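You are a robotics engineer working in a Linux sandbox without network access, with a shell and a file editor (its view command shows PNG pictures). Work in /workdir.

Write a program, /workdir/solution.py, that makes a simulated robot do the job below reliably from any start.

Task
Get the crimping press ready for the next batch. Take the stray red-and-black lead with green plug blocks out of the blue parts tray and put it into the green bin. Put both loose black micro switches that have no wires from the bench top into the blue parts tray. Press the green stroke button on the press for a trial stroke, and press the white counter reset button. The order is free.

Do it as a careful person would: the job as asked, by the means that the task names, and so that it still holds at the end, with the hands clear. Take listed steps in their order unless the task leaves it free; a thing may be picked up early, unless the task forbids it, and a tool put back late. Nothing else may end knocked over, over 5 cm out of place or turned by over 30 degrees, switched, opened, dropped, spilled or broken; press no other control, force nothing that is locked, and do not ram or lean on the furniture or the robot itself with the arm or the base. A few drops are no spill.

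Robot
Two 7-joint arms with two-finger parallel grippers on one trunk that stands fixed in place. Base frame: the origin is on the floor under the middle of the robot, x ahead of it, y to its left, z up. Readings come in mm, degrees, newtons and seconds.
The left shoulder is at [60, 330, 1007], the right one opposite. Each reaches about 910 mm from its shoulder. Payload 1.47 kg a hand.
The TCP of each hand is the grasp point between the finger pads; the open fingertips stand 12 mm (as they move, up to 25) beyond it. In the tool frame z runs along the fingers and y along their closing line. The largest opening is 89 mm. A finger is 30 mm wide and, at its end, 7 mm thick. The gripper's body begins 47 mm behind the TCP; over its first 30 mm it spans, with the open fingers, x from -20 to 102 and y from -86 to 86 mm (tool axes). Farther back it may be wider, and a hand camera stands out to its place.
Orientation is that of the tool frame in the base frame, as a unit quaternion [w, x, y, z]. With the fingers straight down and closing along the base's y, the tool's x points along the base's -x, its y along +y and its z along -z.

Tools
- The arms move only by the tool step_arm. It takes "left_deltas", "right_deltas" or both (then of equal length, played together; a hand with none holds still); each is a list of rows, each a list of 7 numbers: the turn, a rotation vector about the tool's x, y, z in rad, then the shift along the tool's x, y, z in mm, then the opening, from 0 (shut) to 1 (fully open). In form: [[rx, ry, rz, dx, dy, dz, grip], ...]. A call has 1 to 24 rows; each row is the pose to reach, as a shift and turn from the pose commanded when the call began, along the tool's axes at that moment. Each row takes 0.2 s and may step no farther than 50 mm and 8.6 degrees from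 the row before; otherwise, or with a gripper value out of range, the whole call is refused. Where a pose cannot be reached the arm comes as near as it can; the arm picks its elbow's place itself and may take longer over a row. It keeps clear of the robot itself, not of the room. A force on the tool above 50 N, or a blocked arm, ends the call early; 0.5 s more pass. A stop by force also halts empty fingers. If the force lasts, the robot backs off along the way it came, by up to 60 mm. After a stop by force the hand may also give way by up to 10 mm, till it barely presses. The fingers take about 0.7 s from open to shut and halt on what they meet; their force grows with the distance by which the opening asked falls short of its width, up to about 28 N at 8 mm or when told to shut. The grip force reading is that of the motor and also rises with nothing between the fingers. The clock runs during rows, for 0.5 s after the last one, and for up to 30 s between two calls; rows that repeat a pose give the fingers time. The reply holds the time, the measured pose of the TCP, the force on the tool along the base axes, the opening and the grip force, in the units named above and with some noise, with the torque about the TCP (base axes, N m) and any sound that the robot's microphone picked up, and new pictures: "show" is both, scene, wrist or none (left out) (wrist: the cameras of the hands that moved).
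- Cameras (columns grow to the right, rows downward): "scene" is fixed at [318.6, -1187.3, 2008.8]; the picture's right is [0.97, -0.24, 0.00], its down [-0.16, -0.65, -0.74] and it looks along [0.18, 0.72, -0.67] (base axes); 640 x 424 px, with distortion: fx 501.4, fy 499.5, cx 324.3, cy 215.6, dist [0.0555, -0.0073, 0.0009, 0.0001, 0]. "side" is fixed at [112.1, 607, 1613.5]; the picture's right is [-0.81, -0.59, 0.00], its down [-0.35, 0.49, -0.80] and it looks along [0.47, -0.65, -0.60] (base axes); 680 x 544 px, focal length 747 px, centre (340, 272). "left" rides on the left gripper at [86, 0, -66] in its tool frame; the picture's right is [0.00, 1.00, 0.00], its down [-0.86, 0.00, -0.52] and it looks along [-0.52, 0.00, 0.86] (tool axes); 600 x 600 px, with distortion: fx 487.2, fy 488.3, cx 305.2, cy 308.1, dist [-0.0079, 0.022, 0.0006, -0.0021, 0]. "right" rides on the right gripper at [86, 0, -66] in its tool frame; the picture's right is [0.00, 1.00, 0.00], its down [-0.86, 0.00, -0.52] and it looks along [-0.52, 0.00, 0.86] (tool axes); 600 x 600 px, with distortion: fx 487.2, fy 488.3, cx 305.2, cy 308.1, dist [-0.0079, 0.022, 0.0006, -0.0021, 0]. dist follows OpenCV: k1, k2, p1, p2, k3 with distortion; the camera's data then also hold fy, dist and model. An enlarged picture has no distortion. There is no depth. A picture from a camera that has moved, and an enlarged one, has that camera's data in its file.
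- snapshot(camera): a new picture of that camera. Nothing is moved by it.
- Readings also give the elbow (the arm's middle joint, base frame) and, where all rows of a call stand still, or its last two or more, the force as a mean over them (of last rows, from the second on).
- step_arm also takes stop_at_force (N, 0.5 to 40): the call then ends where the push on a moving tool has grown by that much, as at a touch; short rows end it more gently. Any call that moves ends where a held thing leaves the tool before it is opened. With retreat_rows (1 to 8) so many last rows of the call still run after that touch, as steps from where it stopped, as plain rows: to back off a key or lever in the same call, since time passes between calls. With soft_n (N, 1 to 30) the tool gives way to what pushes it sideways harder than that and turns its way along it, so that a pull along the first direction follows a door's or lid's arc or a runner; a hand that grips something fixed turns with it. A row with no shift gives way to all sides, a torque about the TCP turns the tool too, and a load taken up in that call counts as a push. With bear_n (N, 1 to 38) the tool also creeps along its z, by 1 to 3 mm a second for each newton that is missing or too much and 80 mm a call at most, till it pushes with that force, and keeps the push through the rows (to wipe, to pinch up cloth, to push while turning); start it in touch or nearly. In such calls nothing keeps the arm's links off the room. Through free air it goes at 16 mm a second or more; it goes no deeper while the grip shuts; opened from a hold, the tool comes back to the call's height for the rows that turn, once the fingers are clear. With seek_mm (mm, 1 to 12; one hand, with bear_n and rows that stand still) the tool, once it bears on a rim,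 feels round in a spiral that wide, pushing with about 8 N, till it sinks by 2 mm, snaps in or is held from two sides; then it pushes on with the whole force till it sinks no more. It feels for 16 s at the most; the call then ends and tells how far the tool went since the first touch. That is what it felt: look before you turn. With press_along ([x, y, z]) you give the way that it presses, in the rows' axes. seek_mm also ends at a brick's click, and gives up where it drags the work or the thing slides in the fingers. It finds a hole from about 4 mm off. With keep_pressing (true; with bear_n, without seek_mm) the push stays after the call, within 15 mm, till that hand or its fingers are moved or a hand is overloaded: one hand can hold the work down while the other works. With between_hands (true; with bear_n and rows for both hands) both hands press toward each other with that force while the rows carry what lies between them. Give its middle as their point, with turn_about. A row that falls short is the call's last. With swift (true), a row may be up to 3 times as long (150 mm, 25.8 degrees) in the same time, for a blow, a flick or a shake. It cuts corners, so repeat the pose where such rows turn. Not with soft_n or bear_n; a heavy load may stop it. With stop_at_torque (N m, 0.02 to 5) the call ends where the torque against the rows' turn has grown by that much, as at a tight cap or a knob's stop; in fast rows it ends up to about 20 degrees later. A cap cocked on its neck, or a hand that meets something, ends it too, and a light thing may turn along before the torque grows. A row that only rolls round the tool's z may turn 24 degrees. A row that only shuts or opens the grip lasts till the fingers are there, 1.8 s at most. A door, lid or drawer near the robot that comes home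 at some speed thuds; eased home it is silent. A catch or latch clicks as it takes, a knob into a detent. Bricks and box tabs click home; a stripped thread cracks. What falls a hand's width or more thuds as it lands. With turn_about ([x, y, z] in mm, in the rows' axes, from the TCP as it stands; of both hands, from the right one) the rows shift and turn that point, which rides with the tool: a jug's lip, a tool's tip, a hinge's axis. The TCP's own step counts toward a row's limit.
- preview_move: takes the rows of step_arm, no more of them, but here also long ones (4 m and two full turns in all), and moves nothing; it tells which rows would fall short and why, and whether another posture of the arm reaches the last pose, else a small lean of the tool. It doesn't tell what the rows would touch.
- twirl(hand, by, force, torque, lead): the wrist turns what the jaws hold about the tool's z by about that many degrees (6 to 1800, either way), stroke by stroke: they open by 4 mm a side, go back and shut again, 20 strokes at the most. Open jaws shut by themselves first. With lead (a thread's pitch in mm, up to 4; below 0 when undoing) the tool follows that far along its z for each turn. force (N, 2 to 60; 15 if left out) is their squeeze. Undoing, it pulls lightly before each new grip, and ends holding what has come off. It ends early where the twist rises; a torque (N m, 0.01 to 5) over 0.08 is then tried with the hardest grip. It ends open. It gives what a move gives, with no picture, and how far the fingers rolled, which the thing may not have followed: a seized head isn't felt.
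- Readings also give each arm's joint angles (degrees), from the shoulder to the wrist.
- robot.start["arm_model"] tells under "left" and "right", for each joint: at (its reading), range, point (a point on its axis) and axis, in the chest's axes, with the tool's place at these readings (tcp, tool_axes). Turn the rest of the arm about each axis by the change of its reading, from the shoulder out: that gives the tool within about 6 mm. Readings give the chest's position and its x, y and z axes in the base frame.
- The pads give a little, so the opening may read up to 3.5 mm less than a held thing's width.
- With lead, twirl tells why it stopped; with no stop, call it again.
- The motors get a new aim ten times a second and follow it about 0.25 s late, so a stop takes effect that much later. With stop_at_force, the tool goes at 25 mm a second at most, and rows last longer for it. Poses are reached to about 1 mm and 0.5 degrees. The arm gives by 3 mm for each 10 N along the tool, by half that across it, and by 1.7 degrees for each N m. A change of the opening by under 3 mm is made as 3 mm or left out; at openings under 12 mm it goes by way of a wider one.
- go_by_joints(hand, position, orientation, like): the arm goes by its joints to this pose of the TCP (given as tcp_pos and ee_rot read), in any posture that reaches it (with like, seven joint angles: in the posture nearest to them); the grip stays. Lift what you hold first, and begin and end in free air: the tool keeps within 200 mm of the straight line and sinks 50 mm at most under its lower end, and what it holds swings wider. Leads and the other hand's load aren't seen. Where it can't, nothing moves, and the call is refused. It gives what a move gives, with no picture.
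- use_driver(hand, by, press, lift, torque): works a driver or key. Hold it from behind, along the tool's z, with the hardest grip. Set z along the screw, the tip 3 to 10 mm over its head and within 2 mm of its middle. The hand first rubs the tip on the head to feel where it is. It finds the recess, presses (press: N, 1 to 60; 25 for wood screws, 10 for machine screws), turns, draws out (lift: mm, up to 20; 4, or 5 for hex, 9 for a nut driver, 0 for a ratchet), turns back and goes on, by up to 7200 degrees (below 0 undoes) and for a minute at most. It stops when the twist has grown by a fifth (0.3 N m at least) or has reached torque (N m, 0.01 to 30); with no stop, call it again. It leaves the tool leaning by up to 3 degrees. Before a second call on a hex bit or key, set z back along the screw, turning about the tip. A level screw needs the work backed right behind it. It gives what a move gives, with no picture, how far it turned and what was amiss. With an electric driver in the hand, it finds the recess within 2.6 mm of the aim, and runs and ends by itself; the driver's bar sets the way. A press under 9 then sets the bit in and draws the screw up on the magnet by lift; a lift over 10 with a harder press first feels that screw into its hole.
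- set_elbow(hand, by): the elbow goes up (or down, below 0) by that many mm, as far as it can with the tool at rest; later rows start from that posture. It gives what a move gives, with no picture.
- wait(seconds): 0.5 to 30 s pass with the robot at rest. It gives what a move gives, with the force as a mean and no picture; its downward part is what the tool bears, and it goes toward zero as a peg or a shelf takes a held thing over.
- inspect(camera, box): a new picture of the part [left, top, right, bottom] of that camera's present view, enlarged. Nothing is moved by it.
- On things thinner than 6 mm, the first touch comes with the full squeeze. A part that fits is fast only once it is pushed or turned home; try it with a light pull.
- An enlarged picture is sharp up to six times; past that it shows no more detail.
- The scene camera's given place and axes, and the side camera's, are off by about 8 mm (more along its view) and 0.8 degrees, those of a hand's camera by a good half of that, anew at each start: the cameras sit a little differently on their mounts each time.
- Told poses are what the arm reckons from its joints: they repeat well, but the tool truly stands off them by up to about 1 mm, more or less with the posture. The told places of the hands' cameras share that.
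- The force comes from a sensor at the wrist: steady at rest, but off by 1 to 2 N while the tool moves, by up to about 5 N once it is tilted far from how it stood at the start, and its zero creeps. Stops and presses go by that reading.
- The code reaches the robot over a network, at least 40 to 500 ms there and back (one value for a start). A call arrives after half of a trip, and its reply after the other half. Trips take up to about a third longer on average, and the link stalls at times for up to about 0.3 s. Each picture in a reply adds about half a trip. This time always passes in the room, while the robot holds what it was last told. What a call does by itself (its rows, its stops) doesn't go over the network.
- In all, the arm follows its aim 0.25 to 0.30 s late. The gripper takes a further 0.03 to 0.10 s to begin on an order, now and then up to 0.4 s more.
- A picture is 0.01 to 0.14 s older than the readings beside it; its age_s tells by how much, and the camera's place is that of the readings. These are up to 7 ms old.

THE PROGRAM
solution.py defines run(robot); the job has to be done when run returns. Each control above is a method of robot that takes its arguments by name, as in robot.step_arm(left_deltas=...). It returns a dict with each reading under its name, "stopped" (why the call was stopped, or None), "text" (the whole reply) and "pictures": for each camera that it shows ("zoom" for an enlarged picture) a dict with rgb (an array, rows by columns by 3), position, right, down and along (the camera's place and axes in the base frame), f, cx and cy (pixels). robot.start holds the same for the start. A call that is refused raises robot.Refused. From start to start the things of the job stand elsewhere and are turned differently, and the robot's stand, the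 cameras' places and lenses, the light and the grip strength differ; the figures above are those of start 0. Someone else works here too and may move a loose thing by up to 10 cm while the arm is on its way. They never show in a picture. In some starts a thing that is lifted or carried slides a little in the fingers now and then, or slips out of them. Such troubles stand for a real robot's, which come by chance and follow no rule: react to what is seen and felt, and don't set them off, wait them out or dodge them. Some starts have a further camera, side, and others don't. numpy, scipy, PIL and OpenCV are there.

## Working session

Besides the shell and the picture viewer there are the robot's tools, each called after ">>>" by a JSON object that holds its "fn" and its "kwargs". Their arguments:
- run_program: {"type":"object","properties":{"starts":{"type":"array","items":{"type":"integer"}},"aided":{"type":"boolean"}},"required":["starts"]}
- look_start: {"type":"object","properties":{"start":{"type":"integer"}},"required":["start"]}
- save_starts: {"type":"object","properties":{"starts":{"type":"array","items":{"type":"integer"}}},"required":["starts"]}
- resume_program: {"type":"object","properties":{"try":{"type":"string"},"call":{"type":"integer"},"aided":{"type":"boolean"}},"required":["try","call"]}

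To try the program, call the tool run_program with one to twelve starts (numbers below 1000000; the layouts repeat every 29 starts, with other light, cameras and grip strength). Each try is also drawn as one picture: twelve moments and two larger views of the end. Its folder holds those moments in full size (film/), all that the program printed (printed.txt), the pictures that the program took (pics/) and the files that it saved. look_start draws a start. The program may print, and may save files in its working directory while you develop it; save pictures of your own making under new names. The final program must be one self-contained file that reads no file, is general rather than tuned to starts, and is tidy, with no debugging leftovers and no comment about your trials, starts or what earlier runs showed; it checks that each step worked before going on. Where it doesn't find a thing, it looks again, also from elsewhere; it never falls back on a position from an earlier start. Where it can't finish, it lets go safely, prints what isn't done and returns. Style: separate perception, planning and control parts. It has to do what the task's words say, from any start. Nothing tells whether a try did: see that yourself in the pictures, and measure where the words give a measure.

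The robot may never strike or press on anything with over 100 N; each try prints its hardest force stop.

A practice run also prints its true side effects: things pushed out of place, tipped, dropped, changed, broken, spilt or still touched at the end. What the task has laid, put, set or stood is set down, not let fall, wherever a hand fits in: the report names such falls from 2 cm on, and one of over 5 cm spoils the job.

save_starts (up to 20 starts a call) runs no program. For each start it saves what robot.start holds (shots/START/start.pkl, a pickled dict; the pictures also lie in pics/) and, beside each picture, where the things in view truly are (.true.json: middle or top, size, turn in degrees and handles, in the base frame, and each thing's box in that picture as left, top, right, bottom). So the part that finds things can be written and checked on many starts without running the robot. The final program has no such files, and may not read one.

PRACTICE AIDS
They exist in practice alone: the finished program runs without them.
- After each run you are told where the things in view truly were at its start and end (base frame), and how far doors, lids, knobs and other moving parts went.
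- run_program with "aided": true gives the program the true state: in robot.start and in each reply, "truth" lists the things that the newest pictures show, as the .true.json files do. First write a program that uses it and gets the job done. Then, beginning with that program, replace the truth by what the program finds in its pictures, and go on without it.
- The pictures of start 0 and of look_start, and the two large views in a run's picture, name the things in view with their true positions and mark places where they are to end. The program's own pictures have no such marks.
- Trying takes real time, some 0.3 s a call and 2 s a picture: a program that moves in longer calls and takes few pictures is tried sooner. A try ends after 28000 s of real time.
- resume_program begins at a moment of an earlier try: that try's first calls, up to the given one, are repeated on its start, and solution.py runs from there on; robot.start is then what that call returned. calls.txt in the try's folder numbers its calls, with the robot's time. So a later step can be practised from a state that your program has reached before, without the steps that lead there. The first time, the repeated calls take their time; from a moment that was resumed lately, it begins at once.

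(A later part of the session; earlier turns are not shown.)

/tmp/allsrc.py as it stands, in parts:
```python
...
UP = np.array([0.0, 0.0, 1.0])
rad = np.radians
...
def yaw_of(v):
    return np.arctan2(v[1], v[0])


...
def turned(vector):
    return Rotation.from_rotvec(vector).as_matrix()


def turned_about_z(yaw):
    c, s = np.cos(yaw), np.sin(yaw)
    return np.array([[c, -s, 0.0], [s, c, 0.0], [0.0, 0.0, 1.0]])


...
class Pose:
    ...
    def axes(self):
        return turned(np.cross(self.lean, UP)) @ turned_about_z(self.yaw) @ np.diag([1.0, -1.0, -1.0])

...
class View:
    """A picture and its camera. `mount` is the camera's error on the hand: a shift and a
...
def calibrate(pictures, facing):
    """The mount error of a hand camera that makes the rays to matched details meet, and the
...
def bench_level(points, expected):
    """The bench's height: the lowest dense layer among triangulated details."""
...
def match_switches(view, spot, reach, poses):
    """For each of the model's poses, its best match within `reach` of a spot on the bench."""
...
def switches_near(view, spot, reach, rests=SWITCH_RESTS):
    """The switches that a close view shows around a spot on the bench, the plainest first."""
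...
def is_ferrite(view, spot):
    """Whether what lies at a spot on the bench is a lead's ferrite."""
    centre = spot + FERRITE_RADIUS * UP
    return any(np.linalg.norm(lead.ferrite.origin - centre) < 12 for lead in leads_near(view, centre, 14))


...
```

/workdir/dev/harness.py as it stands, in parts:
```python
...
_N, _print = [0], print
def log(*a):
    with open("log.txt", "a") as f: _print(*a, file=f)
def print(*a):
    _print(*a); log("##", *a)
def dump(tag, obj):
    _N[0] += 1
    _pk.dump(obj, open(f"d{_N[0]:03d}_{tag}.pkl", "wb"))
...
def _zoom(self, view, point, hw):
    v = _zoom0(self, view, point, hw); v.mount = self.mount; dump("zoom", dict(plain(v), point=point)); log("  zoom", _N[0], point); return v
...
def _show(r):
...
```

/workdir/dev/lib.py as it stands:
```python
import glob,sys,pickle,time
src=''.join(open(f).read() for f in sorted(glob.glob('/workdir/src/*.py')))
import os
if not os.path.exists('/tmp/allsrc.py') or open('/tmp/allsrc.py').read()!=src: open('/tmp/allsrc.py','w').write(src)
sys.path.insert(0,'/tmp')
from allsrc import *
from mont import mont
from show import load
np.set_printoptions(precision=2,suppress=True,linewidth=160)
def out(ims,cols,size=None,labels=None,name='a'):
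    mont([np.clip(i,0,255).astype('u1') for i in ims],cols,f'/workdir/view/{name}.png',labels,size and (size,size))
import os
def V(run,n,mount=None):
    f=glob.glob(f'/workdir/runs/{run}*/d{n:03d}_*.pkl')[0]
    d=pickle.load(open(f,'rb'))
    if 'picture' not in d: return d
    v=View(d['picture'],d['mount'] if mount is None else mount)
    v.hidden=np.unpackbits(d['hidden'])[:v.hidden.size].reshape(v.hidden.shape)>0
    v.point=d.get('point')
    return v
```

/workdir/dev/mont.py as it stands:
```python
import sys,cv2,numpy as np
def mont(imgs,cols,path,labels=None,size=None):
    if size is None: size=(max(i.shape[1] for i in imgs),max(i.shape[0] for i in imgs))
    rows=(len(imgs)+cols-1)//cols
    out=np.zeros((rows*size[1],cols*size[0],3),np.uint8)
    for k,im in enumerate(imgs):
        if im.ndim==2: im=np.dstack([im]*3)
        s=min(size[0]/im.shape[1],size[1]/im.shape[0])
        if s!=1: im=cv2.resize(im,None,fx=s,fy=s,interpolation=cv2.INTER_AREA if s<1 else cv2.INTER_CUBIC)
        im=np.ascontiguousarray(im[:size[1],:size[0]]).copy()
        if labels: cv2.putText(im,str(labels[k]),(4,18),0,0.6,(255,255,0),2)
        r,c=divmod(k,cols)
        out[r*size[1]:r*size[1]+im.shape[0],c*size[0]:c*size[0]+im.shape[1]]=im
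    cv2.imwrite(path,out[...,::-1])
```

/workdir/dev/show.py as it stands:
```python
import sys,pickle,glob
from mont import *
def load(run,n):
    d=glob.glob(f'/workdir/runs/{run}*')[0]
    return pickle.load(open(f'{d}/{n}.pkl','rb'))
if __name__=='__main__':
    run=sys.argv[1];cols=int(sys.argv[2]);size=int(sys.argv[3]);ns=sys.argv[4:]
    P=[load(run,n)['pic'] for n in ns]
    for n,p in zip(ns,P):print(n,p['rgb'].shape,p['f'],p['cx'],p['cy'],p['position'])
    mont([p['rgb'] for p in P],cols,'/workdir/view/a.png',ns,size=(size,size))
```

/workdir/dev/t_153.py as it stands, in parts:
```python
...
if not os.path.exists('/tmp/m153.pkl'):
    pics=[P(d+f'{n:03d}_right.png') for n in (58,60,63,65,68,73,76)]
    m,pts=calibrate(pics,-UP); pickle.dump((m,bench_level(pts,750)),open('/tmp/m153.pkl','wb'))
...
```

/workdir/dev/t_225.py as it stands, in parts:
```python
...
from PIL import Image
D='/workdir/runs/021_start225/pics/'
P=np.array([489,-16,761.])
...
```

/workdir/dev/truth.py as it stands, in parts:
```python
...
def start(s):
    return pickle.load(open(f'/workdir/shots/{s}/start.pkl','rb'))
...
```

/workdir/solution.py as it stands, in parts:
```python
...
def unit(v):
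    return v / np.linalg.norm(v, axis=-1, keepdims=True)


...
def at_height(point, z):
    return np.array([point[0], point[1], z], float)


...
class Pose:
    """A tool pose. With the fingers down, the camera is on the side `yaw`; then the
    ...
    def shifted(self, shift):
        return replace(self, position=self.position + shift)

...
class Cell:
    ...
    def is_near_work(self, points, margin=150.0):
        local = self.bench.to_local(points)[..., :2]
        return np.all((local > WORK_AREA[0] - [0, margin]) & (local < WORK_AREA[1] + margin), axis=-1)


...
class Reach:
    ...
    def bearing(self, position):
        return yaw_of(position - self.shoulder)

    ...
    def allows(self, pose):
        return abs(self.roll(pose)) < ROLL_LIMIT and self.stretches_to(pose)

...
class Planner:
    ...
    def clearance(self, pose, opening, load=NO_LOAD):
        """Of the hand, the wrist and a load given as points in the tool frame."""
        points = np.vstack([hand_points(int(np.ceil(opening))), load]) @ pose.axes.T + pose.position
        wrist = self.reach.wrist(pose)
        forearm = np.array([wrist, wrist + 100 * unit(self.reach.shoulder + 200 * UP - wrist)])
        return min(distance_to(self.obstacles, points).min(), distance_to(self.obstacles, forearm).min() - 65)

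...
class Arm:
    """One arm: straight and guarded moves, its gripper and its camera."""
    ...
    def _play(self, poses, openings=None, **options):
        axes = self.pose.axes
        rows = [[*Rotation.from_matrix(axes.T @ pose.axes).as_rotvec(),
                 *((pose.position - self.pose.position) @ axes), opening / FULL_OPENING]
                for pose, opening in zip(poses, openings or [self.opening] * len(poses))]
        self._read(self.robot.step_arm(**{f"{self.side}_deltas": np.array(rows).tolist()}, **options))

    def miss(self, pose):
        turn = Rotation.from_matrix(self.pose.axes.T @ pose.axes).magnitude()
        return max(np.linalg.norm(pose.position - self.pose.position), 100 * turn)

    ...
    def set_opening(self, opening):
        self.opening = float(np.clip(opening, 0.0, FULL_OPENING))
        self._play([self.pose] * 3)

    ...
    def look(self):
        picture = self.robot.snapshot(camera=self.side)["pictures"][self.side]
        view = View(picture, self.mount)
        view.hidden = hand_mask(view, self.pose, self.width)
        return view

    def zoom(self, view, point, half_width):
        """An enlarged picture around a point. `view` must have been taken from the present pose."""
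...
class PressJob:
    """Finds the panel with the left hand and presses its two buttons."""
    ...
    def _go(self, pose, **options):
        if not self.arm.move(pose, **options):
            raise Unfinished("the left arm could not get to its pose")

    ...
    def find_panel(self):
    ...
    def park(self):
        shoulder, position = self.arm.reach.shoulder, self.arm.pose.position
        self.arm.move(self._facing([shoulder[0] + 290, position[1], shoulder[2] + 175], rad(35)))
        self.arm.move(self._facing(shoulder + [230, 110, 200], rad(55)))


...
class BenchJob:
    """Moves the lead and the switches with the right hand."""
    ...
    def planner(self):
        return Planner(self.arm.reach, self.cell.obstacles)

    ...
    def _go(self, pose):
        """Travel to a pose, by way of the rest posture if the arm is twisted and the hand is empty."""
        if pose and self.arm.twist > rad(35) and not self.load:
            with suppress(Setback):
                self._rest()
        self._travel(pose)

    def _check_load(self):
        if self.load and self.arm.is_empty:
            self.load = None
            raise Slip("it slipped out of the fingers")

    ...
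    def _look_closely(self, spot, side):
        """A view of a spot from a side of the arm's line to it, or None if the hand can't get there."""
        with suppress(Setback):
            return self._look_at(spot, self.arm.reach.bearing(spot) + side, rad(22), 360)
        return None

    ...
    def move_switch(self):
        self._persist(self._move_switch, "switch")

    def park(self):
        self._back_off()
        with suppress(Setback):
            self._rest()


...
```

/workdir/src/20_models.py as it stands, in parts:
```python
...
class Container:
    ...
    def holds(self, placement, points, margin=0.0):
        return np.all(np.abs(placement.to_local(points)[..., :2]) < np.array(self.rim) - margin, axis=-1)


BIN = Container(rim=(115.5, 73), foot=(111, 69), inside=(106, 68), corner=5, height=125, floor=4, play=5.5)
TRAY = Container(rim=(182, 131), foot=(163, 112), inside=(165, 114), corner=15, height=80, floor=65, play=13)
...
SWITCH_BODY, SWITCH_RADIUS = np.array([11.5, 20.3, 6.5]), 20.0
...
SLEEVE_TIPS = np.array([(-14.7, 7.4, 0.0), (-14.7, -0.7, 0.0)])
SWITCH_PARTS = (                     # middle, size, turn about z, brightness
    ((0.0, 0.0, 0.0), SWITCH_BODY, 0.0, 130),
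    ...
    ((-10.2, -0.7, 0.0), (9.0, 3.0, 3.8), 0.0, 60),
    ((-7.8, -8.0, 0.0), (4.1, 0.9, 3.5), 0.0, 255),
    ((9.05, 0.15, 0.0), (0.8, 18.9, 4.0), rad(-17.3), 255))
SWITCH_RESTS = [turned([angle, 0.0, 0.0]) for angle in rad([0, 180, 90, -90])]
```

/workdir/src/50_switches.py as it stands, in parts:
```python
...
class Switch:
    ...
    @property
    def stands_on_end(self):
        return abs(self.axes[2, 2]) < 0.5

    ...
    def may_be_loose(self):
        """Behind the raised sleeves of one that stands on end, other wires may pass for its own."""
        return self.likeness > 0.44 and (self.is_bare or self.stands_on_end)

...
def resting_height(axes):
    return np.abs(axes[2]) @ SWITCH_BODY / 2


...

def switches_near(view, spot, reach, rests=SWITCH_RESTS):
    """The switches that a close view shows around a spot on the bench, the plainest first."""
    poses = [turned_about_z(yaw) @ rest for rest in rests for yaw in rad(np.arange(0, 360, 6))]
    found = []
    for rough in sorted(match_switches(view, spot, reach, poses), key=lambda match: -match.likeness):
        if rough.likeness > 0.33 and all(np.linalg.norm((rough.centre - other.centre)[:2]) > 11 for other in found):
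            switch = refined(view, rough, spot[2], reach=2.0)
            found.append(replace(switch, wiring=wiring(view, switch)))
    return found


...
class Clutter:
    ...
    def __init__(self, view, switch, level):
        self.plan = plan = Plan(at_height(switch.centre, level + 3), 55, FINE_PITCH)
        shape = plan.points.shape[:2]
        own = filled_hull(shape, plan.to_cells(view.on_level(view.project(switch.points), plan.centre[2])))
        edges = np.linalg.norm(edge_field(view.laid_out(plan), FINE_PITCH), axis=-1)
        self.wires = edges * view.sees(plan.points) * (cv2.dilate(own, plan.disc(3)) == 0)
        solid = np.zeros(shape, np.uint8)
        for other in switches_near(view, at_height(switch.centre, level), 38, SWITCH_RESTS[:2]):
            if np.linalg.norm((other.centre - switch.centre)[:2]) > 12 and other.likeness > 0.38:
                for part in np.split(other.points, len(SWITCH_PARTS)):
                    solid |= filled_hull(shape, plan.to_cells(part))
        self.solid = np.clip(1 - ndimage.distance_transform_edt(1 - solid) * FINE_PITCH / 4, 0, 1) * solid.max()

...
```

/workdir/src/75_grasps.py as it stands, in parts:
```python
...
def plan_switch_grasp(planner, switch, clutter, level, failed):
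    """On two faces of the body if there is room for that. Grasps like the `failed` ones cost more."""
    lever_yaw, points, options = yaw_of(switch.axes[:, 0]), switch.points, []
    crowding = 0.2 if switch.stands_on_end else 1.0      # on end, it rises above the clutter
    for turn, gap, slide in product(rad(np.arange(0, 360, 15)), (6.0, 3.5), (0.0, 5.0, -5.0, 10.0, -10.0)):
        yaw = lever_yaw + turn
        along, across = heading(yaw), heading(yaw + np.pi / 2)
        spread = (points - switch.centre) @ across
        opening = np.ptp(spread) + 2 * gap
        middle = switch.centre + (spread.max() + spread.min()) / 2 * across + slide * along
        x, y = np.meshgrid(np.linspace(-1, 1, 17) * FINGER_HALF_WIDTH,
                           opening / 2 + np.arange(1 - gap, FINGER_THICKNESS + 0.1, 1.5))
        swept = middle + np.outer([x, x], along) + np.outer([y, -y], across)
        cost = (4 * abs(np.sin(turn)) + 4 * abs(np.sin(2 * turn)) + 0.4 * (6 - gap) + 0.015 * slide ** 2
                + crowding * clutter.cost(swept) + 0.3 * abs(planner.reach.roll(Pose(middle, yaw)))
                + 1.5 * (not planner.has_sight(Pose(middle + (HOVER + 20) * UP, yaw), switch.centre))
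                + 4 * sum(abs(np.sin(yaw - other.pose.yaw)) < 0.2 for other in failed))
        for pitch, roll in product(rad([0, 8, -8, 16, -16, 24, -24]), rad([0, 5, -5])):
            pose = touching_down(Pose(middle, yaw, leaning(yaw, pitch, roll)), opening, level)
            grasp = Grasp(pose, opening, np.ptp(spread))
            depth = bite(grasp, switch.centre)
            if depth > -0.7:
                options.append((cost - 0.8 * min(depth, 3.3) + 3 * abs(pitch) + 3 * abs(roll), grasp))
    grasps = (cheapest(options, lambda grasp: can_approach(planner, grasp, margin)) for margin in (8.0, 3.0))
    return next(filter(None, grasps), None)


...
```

View /workdir/view/a.png

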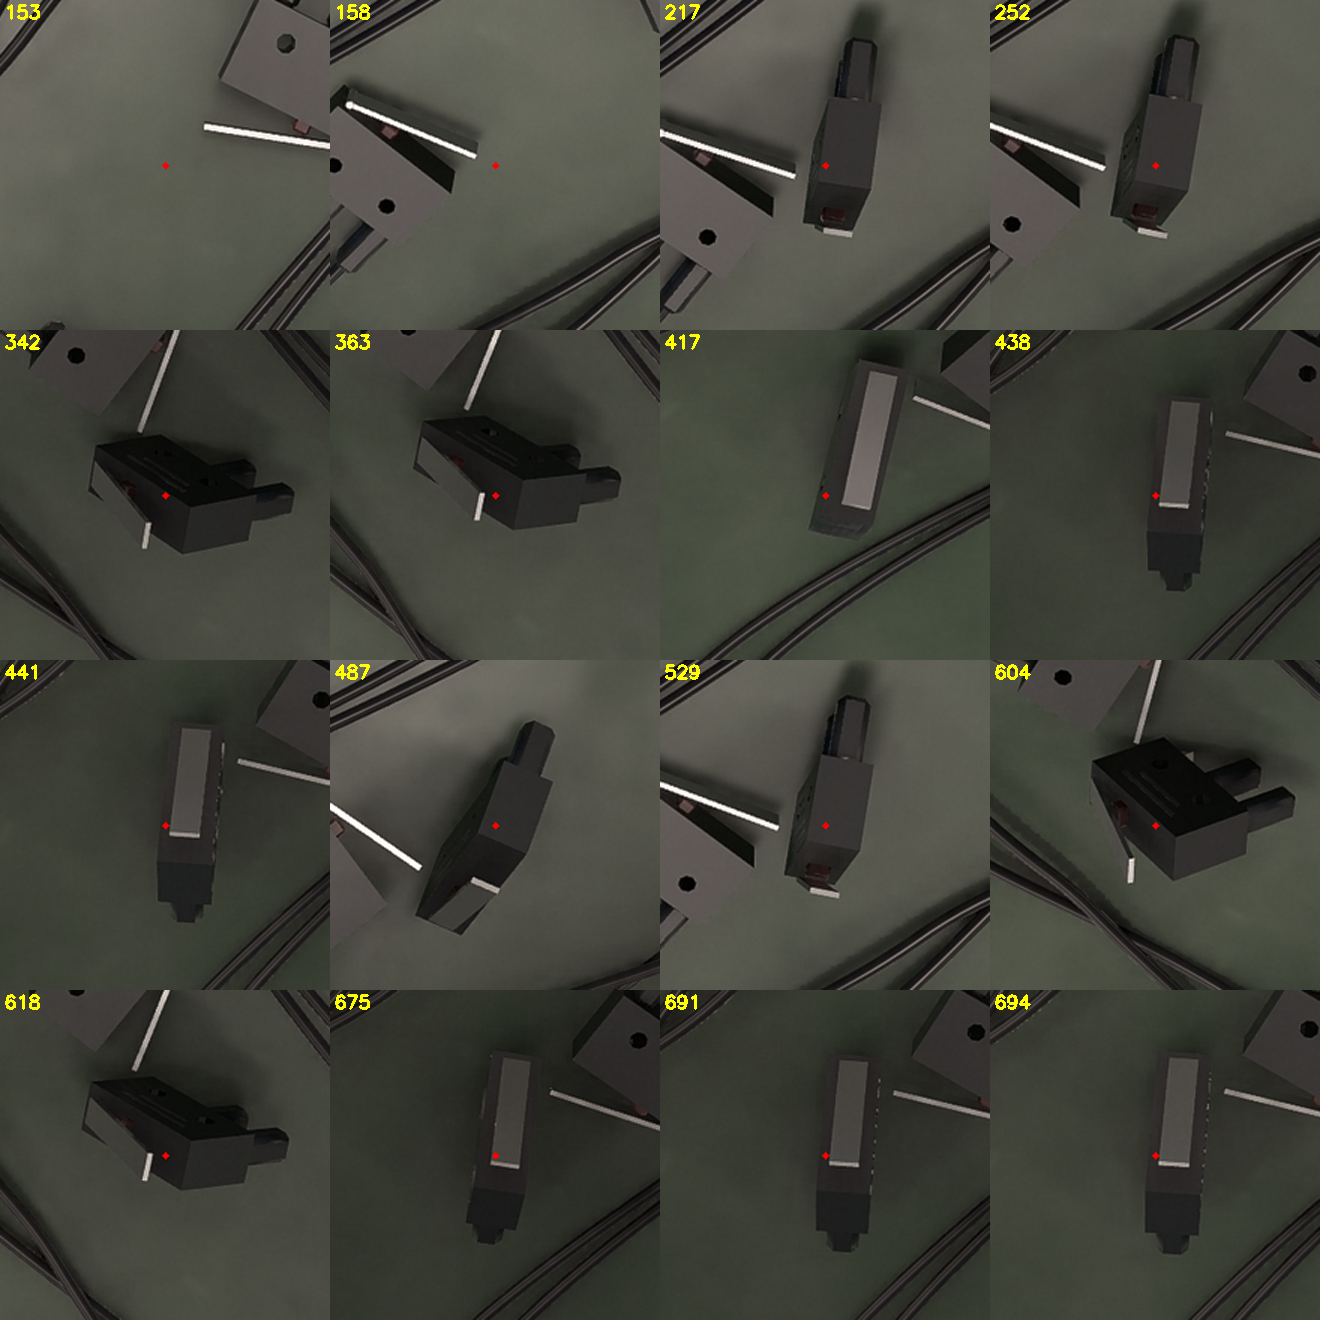

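```bash
cd /workdir/dev; cat > t_225b.py <<'EOF'
from lib import *
import json
from PIL import Image
D='/workdir/runs/021_start225/pics/'
def pic(f):
    d=json.load(open(f.replace('.png','.json'))); d['rgb']=np.array(Image.open(f).convert('RGB')); return d
sv=[pic(D+f'{n:03d}_right.png') for n in (54,56,59,61,64,69,72)]
mount,det=calibrate(sv,-UP); level=bench_level(det,750.); print(mount,level)
pickle.dump((mount,level),open('/tmp/cal225.pkl','wb'))
P=np.array([489,-16,level])
ims=[];lab=[]
for n in (217,252,342,363,417,438,487,604,675):
    v=View(pic(D+f'{n:03d}_zoom.png'),mount)
    r=switches_near(v,P,10)
    print(n,[(s.centre.round(1),round(np.degrees(yaw_of(s.axes[:,0]))),s.axes[2].round(),round(s.likeness,2),round(s.wiring,2)) for s in r], is_ferrite(v,P))
    # all rotations about the thickness axis, standing on the narrow edge
    best=[]
    for tilt in range(0,360,10):
        rest=turned([rad(90),0,0])@turned([0,0,rad(tilt)])
        poses=[turned_about_z(y)@rest for y in rad(np.arange(0,360,6))]
        m=max(match_switches(v,P,10,poses),key=lambda m:m.likeness)
        best.append((round(m.likeness,2),tilt,round(np.degrees(yaw_of(m.axes[:,2]))),m.centre.round(1).tolist()))
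    print('   ',sorted(best,reverse=True)[:4])
EOF
time python t_225b.py
```

```text
[ 3.89 -2.51 -7.92 -0.01 -0.02 -0.  ] 746.910412108304
217 [(array([490.6, -21.2, 757.1]), -62, array([ 0., -1.,  0.]), 0.42, 0.11)] False
    [(0.57, 40, 30, [487.4, -15.2, 758.4]), (0.52, 30, 30, [488.6, -16.8, 758.6]), (0.48, 140, 24, [489.4, -18.0, 758.4]), (0.44, 130, 30, [492.2, -23.6, 757.8])]
252 [(array([491.8, -20.8, 757.1]), 118, array([0., 1., 0.]), 0.36, 0.01)] False
    [(0.52, 40, 30, [488.2, -15.2, 758.4]), (0.49, 30, 30, [489.0, -16.8, 758.6]), (0.43, 140, 30, [489.4, -18.0, 758.4]), (0.4, 20, 30, [490.2, -18.4, 758.4])]
342 [] False
    [(0.56, 40, 24, [487.8, -15.6, 758.4]), (0.4, 50, 24, [487.4, -16.4, 757.8]), (0.36, 30, 30, [487.8, -15.6, 758.6]), (0.29, 140, 102, [499.0, -7.2, 758.4])]
363 [] False
    [(0.57, 40, 24, [488.6, -15.2, 758.4]), (0.44, 50, 24, [488.6, -16.0, 757.8]), (0.34, 30, 30, [488.6, -14.8, 758.6]), (0.28, 130, -156, [488.6, -15.6, 757.8])]
417 [(array([486.6, -13.2, 757.1]), -60, array([0., 1., 0.]), 0.34, 0.02)] False
    [(0.69, 40, 30, [489.0, -15.6, 758.4]), (0.63, 140, -150, [489.0, -15.6, 758.4]), (0.55, 70, 30, [487.4, -13.2, 755.8]), (0.55, 60, 30, [487.0, -12.8, 757.0])]
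438 [(array([491. , -21.2, 757.1]), -64, array([ 0., -1.,  0.]), 0.34, 0.05)] False
    [(0.55, 40, 24, [488.6, -16.0, 758.4]), (0.4, 140, -156, [489.4, -18.4, 758.4]), (0.39, 60, 24, [488.2, -15.6, 757.0]), (0.38, 330, -156, [488.2, -15.6, 758.6])]
487 [] False
    [(0.59, 40, 30, [488.2, -14.8, 758.4]), (0.45, 50, 24, [488.6, -15.2, 757.8]), (0.41, 30, 30, [488.2, -14.4, 758.6]), (0.35, 230, -150, [489.0, -15.2, 757.8])]
604 [(array([483.8, -17.6, 750.1]), 150, array([0., 0., 1.]), 0.35, 0.0)] False
    [(0.6, 40, 24, [487.4, -15.6, 758.4]), (0.4, 30, 36, [487.8, -16.4, 758.6]), (0.39, 50, 24, [487.0, -16.4, 757.8]), (0.36, 140, -156, [487.4, -16.0, 758.4])]
675 [] False
    [(0.59, 40, 30, [488.2, -16.0, 758.4]), (0.42, 170, -150, [490.6, -19.6, 757.9]), (0.42, 140, -150, [489.4, -18.0, 758.4]), (0.42, 60, 30, [487.8, -15.2, 757.0])]
real	1m21.953s
user	1m22.940s
sys	0m0.180s
```

```bash
cd /workdir; cat dev/x5.py dev/x8.py dev/build.sh dev/summ.py; python -c "
import json;d=json.load(open('shots/8/pics/000_scene.true.json'));print(json.dumps(d)[:2500])"; cat src/45_containers.py | sed -n 1,127p | grep -n "class Cell" -A60; nproc; free -g | head -2; df -h /workdir | tail -1
```

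```text
# practice only: let go of the first switch on the way, to test the recovery; skips buttons and lead
def run(robot):
    key = int(abs(robot.start["right_tcp_pos"][0] * 10 + robot.start["left_tcp_pos"][1] * 10))
    press = PressJob(robot); press.find_panel(); press.park()
    bench = BenchJob(robot, press.panel.press)
    put0, state = bench._put, {"n": 0}
    def put(model, plan, height, load):
        if state["n"] == 0:
            state["n"] = 1
            arm, goal = bench.arm, plan([]).shifted(height * UP)
            route = [arm.pose] + bench.planner.route(arm.pose, goal, arm.opening, load)
            path = [p for a, b in zip(route, route[1:]) for p in arm.reach.between(a, b, 2)]
            margin = CASES[key % len(CASES)]
            inside = [bool(TRAY.holds(bench.cell.places[TRAY], p.position, margin)) and p.position[2] > goal.position[2] - 8 for p in path]
            k = inside.index(True)
            print("drop", margin, path[k].position)
            bench._go(path[k], load)
            arm.set_opening(40); arm.set_opening(0); bench._check_load()
        return put0(model, plan, height, load)
    bench._put = put
    for _ in range(2):
        try: bench.move_switch()
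        except Unfinished as e: print("Not done", e)
    bench.park()
CASES = [6, 30, -3, -12, -22, 0]

# ---- practice only: stale beliefs stand in for things that were moved ----
_rng = None
_once = set()
def _shift(key, lo=25, hi=90):
    if key in _once: return None
    _once.add(key)
    s = _rng.uniform(lo, hi) * heading(_rng.uniform(0, 2 * np.pi)); print("FALSIFIED", key, s); return s
_put0, _carry0, _takel0, _run0 = BenchJob._put, BenchJob._carry_switch, BenchJob._take_lead, run
def _put(self, model, *a):
    s = _shift("tray" if model is TRAY else "bin", 15, 90 if model is BIN else 50)
    if s is not None:
        p = self.cell.places[model]; self.cell.places[model] = Placement(p.origin + s, p.yaw + _rng.uniform(-.15, .15))
    return _put0(self, model, *a)
def _carry(self, switch, close):
    s = _shift("switch", 10, 60)
    return _carry0(self, switch if s is None else replace(switch, centre=switch.centre + s), close)
def _takel(self, lead):
    s = _shift("lead", 10, 45)
    return _takel0(self, lead if s is None else Lead(Placement(lead.ferrite.origin + s, lead.ferrite.yaw), lead.likeness, lead.outline + s))
BenchJob._put, BenchJob._carry_switch, BenchJob._take_lead = _put, _carry, _takel
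def run(robot):
    global _rng
    _rng = np.random.default_rng(int(np.asarray(robot.start["pictures"]["right"]["rgb"]).sum()))
    press = PressJob(robot); press.find_panel(); press.park()
    bench = BenchJob(robot, press.panel.press)
    for step in (bench.move_lead, bench.move_switch, bench.move_switch):
        try: step()
        except Unfinished as e: print("Not done", e)
    bench.park()
_fa0 = BenchJob._find_again
def _fa(self, model):
    r = _fa0(self, model); log("> find_again", r)
    if ("fail", model) not in _once and _rng.uniform() < 0.4:
        _once.add(("fail", model)); raise Setback("FORCED failure")
    _once.add(("fail", model))
    return r
BenchJob._find_again = _fa
#!/bin/bash
# build.sh            -> clean solution;  build.sh dev [extra.py] -> with logging harness
cd /workdir
cat src/*.py > solution.py
if [ "$1" = dev ]; then cat dev/harness.py >> solution.py; [ -n "$2" ] && cat dev/$2 >> solution.py; fi
python3 -c "import solution" && wc -l solution.py
import sys,glob,re
for d in sorted(glob.glob(f'/workdir/runs/{sys.argv[1]}*')):
    L=open(d+'/log.txt').read().split('\n'); print('==',d.split('/')[-1])
    ez=min(int(re.search(r' e \[ *-?\d+ +-?\d+ +(\d+)\]',l).group(1)) for l in L if re.search(r' e \[',l))
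    o=[];pw=None
    for l in L:
        if l.startswith('##'): o.append(l[3:])
        elif l.startswith('> bench_level'): o.append('L'+l.split()[-1][:5])
        elif l.startswith('> counter') and 'True' not in l: o.append(l[2:])
        elif l.startswith('> is_still') and 'True' not in l: o.append('MOVED')
        elif l.startswith('> plan_switch_grasp'): o.append('SG'+l[l.index(' lean'):] if 'lean' in l else 'SG None')
        elif l.startswith('> switch_again'): o.append('c'+(l[l.index(' s0'):l.index(' w')] if 'up' in l else ' None'))
        elif l.startswith('  zoom'): o.append('z')
        elif l.startswith('  r '):
            w=float(re.search(r' w([\d.-]+)',l).group(1)); z=re.search(r'\[ *\S+ +\S+ +([\d.]+) *\]',l).group(1)
            if 'STOP' in l: o.append(f'@{float(z):.0f}')
            elif 'stopped' in l: o.append('!'+l[l.index('stopped'):][:100])
            if pw and w<pw-1.2 and w<26.5: o.append(f'w{w}')
            pw=w
        elif l.startswith('  l ') and 'stopped' in l: o.append('!'+l[l.index('stopped'):][:100])
    print('  ',f'e{ez}',' '.join(o).replace('z z','zz').replace('z z','zz'))
{"time_s": 0.0, "things": [{"name": "ferrite of the front lead", "centre": [669.0, -19.0, 822.0], "size": [29.0, 16.0, 14.0], "yaw": -73.0, "tilt": 1, "foot_top_z": [815.0, 829.0], "box": [241, 323, 252, 334]}, {"name": "parts bin", "centre": [452.0, -551.0, 812.0], "size": [150.0, 235.0, 125.0], "yaw": -59.0, "tilt": 0, "foot_top_z": [750.0, 875.0], "handles": [[354.0, -610.0, 815.0]], "box": [368, 251, 454, 306]}, {"name": "spare micro switch", "centre": [425.0, -103.0, 753.0], "size": [27.0, 20.0, 7.0], "yaw": -26.0, "tilt": 0, "foot_top_z": [750.0, 757.0], "box": [350, 361, 363, 369]}, {"name": "parts tray", "centre": [705.0, 11.0, 790.0], "size": [365.0, 262.0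, 80.0], "yaw": -78.0, "tilt": 0, "foot_top_z": [750.0, 830.0], "box": [182, 294, 303, 411]}, {"name": "spare micro switch", "centre": [431.0, 3.0, 760.0], "size": [27.0, 20.0, 7.0], "yaw": -114.0, "tilt": 90, "foot_top_z": [750.0, 770.0], "box": [328, 379, 339, 392]}, {"name": "stroke button", "centre": [560.0, 248.0, 1128.0], "handles": [[555.0, 248.0, 1128.0]], "moves": "slides", "axis": [1.0, 0.0, 0.0], "now": -0.0, "shut_open": [0.0, 4.0], "box": [181, 225, 194, 240]}, {"name": "counter reset button", "centre": [560.0, 298.0, 1128.0], "handles": [[555.0, 298.0, 1128.0]], "moves": "slides", "axis": [1.0, 0.0, 0.0], "now": -0.0, "shut_open": [0.0, 4.0], "box": [157, 235, 168, 246]}, {"name": "press power switch", "centre": [556.0, 349.0, 1128.0], "handles": [[549.0, 349.0, 1128.0]], "moves": "turns", "axis": [1.0, 0.0, 0.0], "pivot": [564.0, 349.0, 1128.0], "now": 90.0, "shut_open": [0.0, 90.0], "box": [122, 239, 150, 259]}, {"name": "terminal reel", "centre": [519.0, 350.0, 1500.0], "moves": "turns", "axis": [-1.0, 0.0, 0.0], "pivot": [520.0, 350.0, 1500.0], "now": 0.0, "shut_open": [-190.0, 360.0], "box": [-11, -5, 266, 162]}, {"name": "press ram", "centre": [569.0, 287.0, 944.0], "moves": "slides", "axis": [0.0, 0.0, -1.0], "now": 0.0, "shut_open": [0.0, 30.0], "box": [155, 324, 198, 408]}]}
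86:class Cell:
87-    """What is known of the bench: the press, the bench's height and the containers."""
88-    press: Placement
89-    level: float
90-    places: dict = field(default_factory=dict)
91-
92-    @property
93-    def bench(self):
94-        return Placement(at_height(self.press.origin, self.level), self.press.yaw)
95-
96-    @property
97-    def obstacles(self):
98-        return [(self.press, PRESS_BOXES)] + [(placement, model.walls) for model, placement in self.places.items()]
99-
100-    def holder(self, point):
101-        """The container that a point lies over, or None."""
102-        return next((model for model, placement in self.places.items() if model.holds(placement, point)), None)
103-
104-    def floor_under(self, point):
105-        holder = self.holder(point)
106-        return self.level + (holder.floor if holder else 0.0)
107-
108-    def resting_place(self, view, pixel, height):
109-        """Where a thing is that is seen at a pixel and rests `height` over the bench or a container's floor."""
110-        for model in self.places:
111-            point = view.on_level(pixel, self.level + model.floor + height)
112-            if self.holder(point) is model:
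113-                return point
114-        return view.on_level(pixel, self.level + height)
115-
116-    def bench_view(self, view):
117-        """The view with the containers counted among what hides the bench."""
118-        masked = copy(view)
119-        masked.hidden = np.any([view.hidden] + [silhouette(view, *container, 3.0)
120-                                                for container in self.places.items()], axis=0)
121-        return masked
122-
123-    def is_near_work(self, points, margin=150.0):
124-        local = self.bench.to_local(points)[..., :2]
125-        return np.all((local > WORK_AREA[0] - [0, margin]) & (local < WORK_AREA[1] + margin), axis=-1)
126-
127-
2
               total        used        free      shared  buff/cache   available
Mem:               3           0           3           0           0           3
/dev/vda        252G  8.3G   73G  11% /
```

```bash
cd /workdir; python - <<'EOF'
import re
def sub(f,a,b):
    s=open(f).read(); assert s.count(a)==1,(f,a,s.count(a)); open(f,'w').write(s.replace(a,b))
sub('src/20_models.py','''SWITCH_RESTS = [turned([angle, 0.0, 0.0]) for angle in rad([0, 180, 90, -90])]
''','''# It rests on either face, or on edge: on either end, a corner and a sleeve, both sleeves, or the lever.
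FLAT_RESTS = [turned([angle, 0.0, 0.0]) for angle in rad([0, 180])]
EDGE_RESTS = [turned([rad(90), 0.0, 0.0]) @ turned_about_z(angle) for angle in rad([0, 180, 41, 90, -73])]
''')
sub('src/50_switches.py','''    return np.abs(axes[2]) @ SWITCH_BODY / 2
''','''    return max(np.abs(axes[2] @ turned_about_z(yaw)) @ size / 2 - axes[2] @ middle
               for middle, size, yaw, _ in SWITCH_PARTS if middle is not BARE_TERMINAL)
''')
sub('src/20_models.py','''    ((-7.8, -8.0, 0.0), (4.1, 0.9, 3.5), 0.0, 255),
''','''    (BARE_TERMINAL, (4.1, 0.9, 3.5), 0.0, 255),
''')
sub('src/20_models.py','''SWITCH_PARTS = (  ''','''BARE_TERMINAL = (-7.8, -8.0, 0.0)
SWITCH_PARTS = (  ''')
sub('src/50_switches.py','rests=SWITCH_RESTS)','rests=FLAT_RESTS + EDGE_RESTS)')
sub('src/50_switches.py','SWITCH_RESTS[:2]','FLAT_RESTS')
for f in ('src/50_switches.py','src/75_grasps.py'):
    s=open(f).read().replace('stands_on_end','stands_on_edge'); open(f,'w').write(s)
sub('src/50_switches.py','one that stands on end,','one that stands on edge,')
sub('src/75_grasps.py','# on end, it rises','# on edge, it rises')
sub('src/50_switches.py','''    @property
    def is_bare(self):''','''    @property
    def yaw(self):
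        """Of a level line along the two faces by which it is best held."""
        return yaw_of(np.cross(UP, self.axes[:, 2 if self.stands_on_edge else 1]))

    @property
    def is_bare(self):''')
sub('src/75_grasps.py','''    lever_yaw, points, options = yaw_of(switch.axes[:, 0]), switch.points, []
''','''    points, options = switch.points, []
''')
sub('src/75_grasps.py','yaw = lever_yaw + turn','yaw = switch.yaw + turn')
EOF
cat > dev/x9.py <<'EOF'

# ---- practice only: let go of a switch over the bench again and again, to test the recovery ----
DROPS = 5
class _Done(Exception): pass
_truth = {}
_look1 = Arm.look
class _Spy:
    def __init__(self, robot): self.r = robot
    def __getattr__(self, k):
        f = getattr(self.r, k)
        if k != "snapshot": return f
        def g(**a):
            rep = f(**a); t = rep.get("truth")
            if t is not None:
                things = t["things"] if isinstance(t, dict) and "things" in t else (sum([v["things"] if isinstance(v, dict) else v for v in t.values()], []) if isinstance(t, dict) else t)
                for th in things:
                    if "micro" in th["name"] and th["foot_top_z"][0] < 790: _truth["sw"] = th
            return rep
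        return g
def run(robot):
    rng = np.random.default_rng(int(np.asarray(robot.start["pictures"]["right"]["rgb"]).sum()))
    robot = _Spy(robot)
    press = PressJob(robot); press.find_panel(); press.park()
    bench = BenchJob(robot, press.panel.press)
    try: bench.move_switch()
    except Unfinished as e: print("Not done first", e)
    put0, find0, state = bench._put, bench._find_loose_switch, {"n": 0, "empty": 0, "home": None}
    def put(model, plan, height):
        if state["n"] >= DROPS: return put0(model, plan, height)
        arm, tray = bench.arm, bench.cell.places[TRAY]
        if state["home"] is None: state["home"] = arm.pose.position
        for _ in range(300):
            p = state["home"] + rng.uniform(0, 1) * (tray.origin - state["home"]) + rng.normal(0, 45, 3)
            p[2] = bench.cell.level + rng.uniform(85, 120)
            pose = Pose(p, arm.reach.bearing(p) + rng.uniform(-2, 2))
            if (not TRAY.holds(tray, p, -25) and not BIN.holds(bench.cell.places[BIN], p, -25) and bench.cell.is_near_work(p, -30) and arm.reach.allows(pose)
                    and bench.planner.clearance(pose, 30) > 20): break
        state["n"] += 1
        d = unit(at_height(tray.origin - p, 0))
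        bench._go(pose.shifted(-45 * d) if bench.planner.clearance(pose.shifted(-45 * d), 30) > 15 else pose)
        arm._play([arm.pose] + [pose.shifted(-k * d) for k in (30, 15, 0, 0)] if arm.miss(pose) > 20 else [pose] * 5, [0, 20, 30, 30, 30])
        print("DROP", state["n"], p - [0, 0, bench.cell.level]); _truth.clear()
        arm.set_opening(0); bench._check_load()
    def find(attempt):
        r = find0(attempt)
        th = _truth.get("sw"); t = th and {k: th[k] for k in ("centre", "yaw", "tilt", "foot_top_z")}
        print("FOUND" if r else "EMPTY", r and _show(r[0]), "TRUE", t)
        state["empty"] = 0 if r else state["empty"] + 1
        if state["empty"] >= 2:
            if th:
                spot = at_height(th["centre"], bench.cell.level)
                for side in (90, 30, -30, -90):
                    v = bench._look_closely(spot, rad(side))
                    if v: bench.arm.zoom(v, spot, 62); log("> lostzoom", _N[0])
            raise _Done()
        return r
    bench._put, bench._find_loose_switch, bench.ATTEMPTS = put, find, 14
    try: bench.move_switch()
    except (Unfinished, _Done) as e: print("Not done", repr(e))
    bench.park()
EOF
dev/build.sh dev x9.py; cd dev; python -c "
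from lib import *
for r in FLAT_RESTS+EDGE_RESTS: print(r[2].round(2), resting_height(r))"
```

```text
2000 solution.py
[0. 0. 1.] 3.25
[ 0.  0. -1.] 3.2500000000000013
[0. 1. 0.] 10.15
[ 0. -1.  0.] 10.15
[0.66 0.75 0.  ] 11.432641655956553
[1. 0. 0.] 14.7
[-0.96  0.29  0.  ] 9.060176660862947
```

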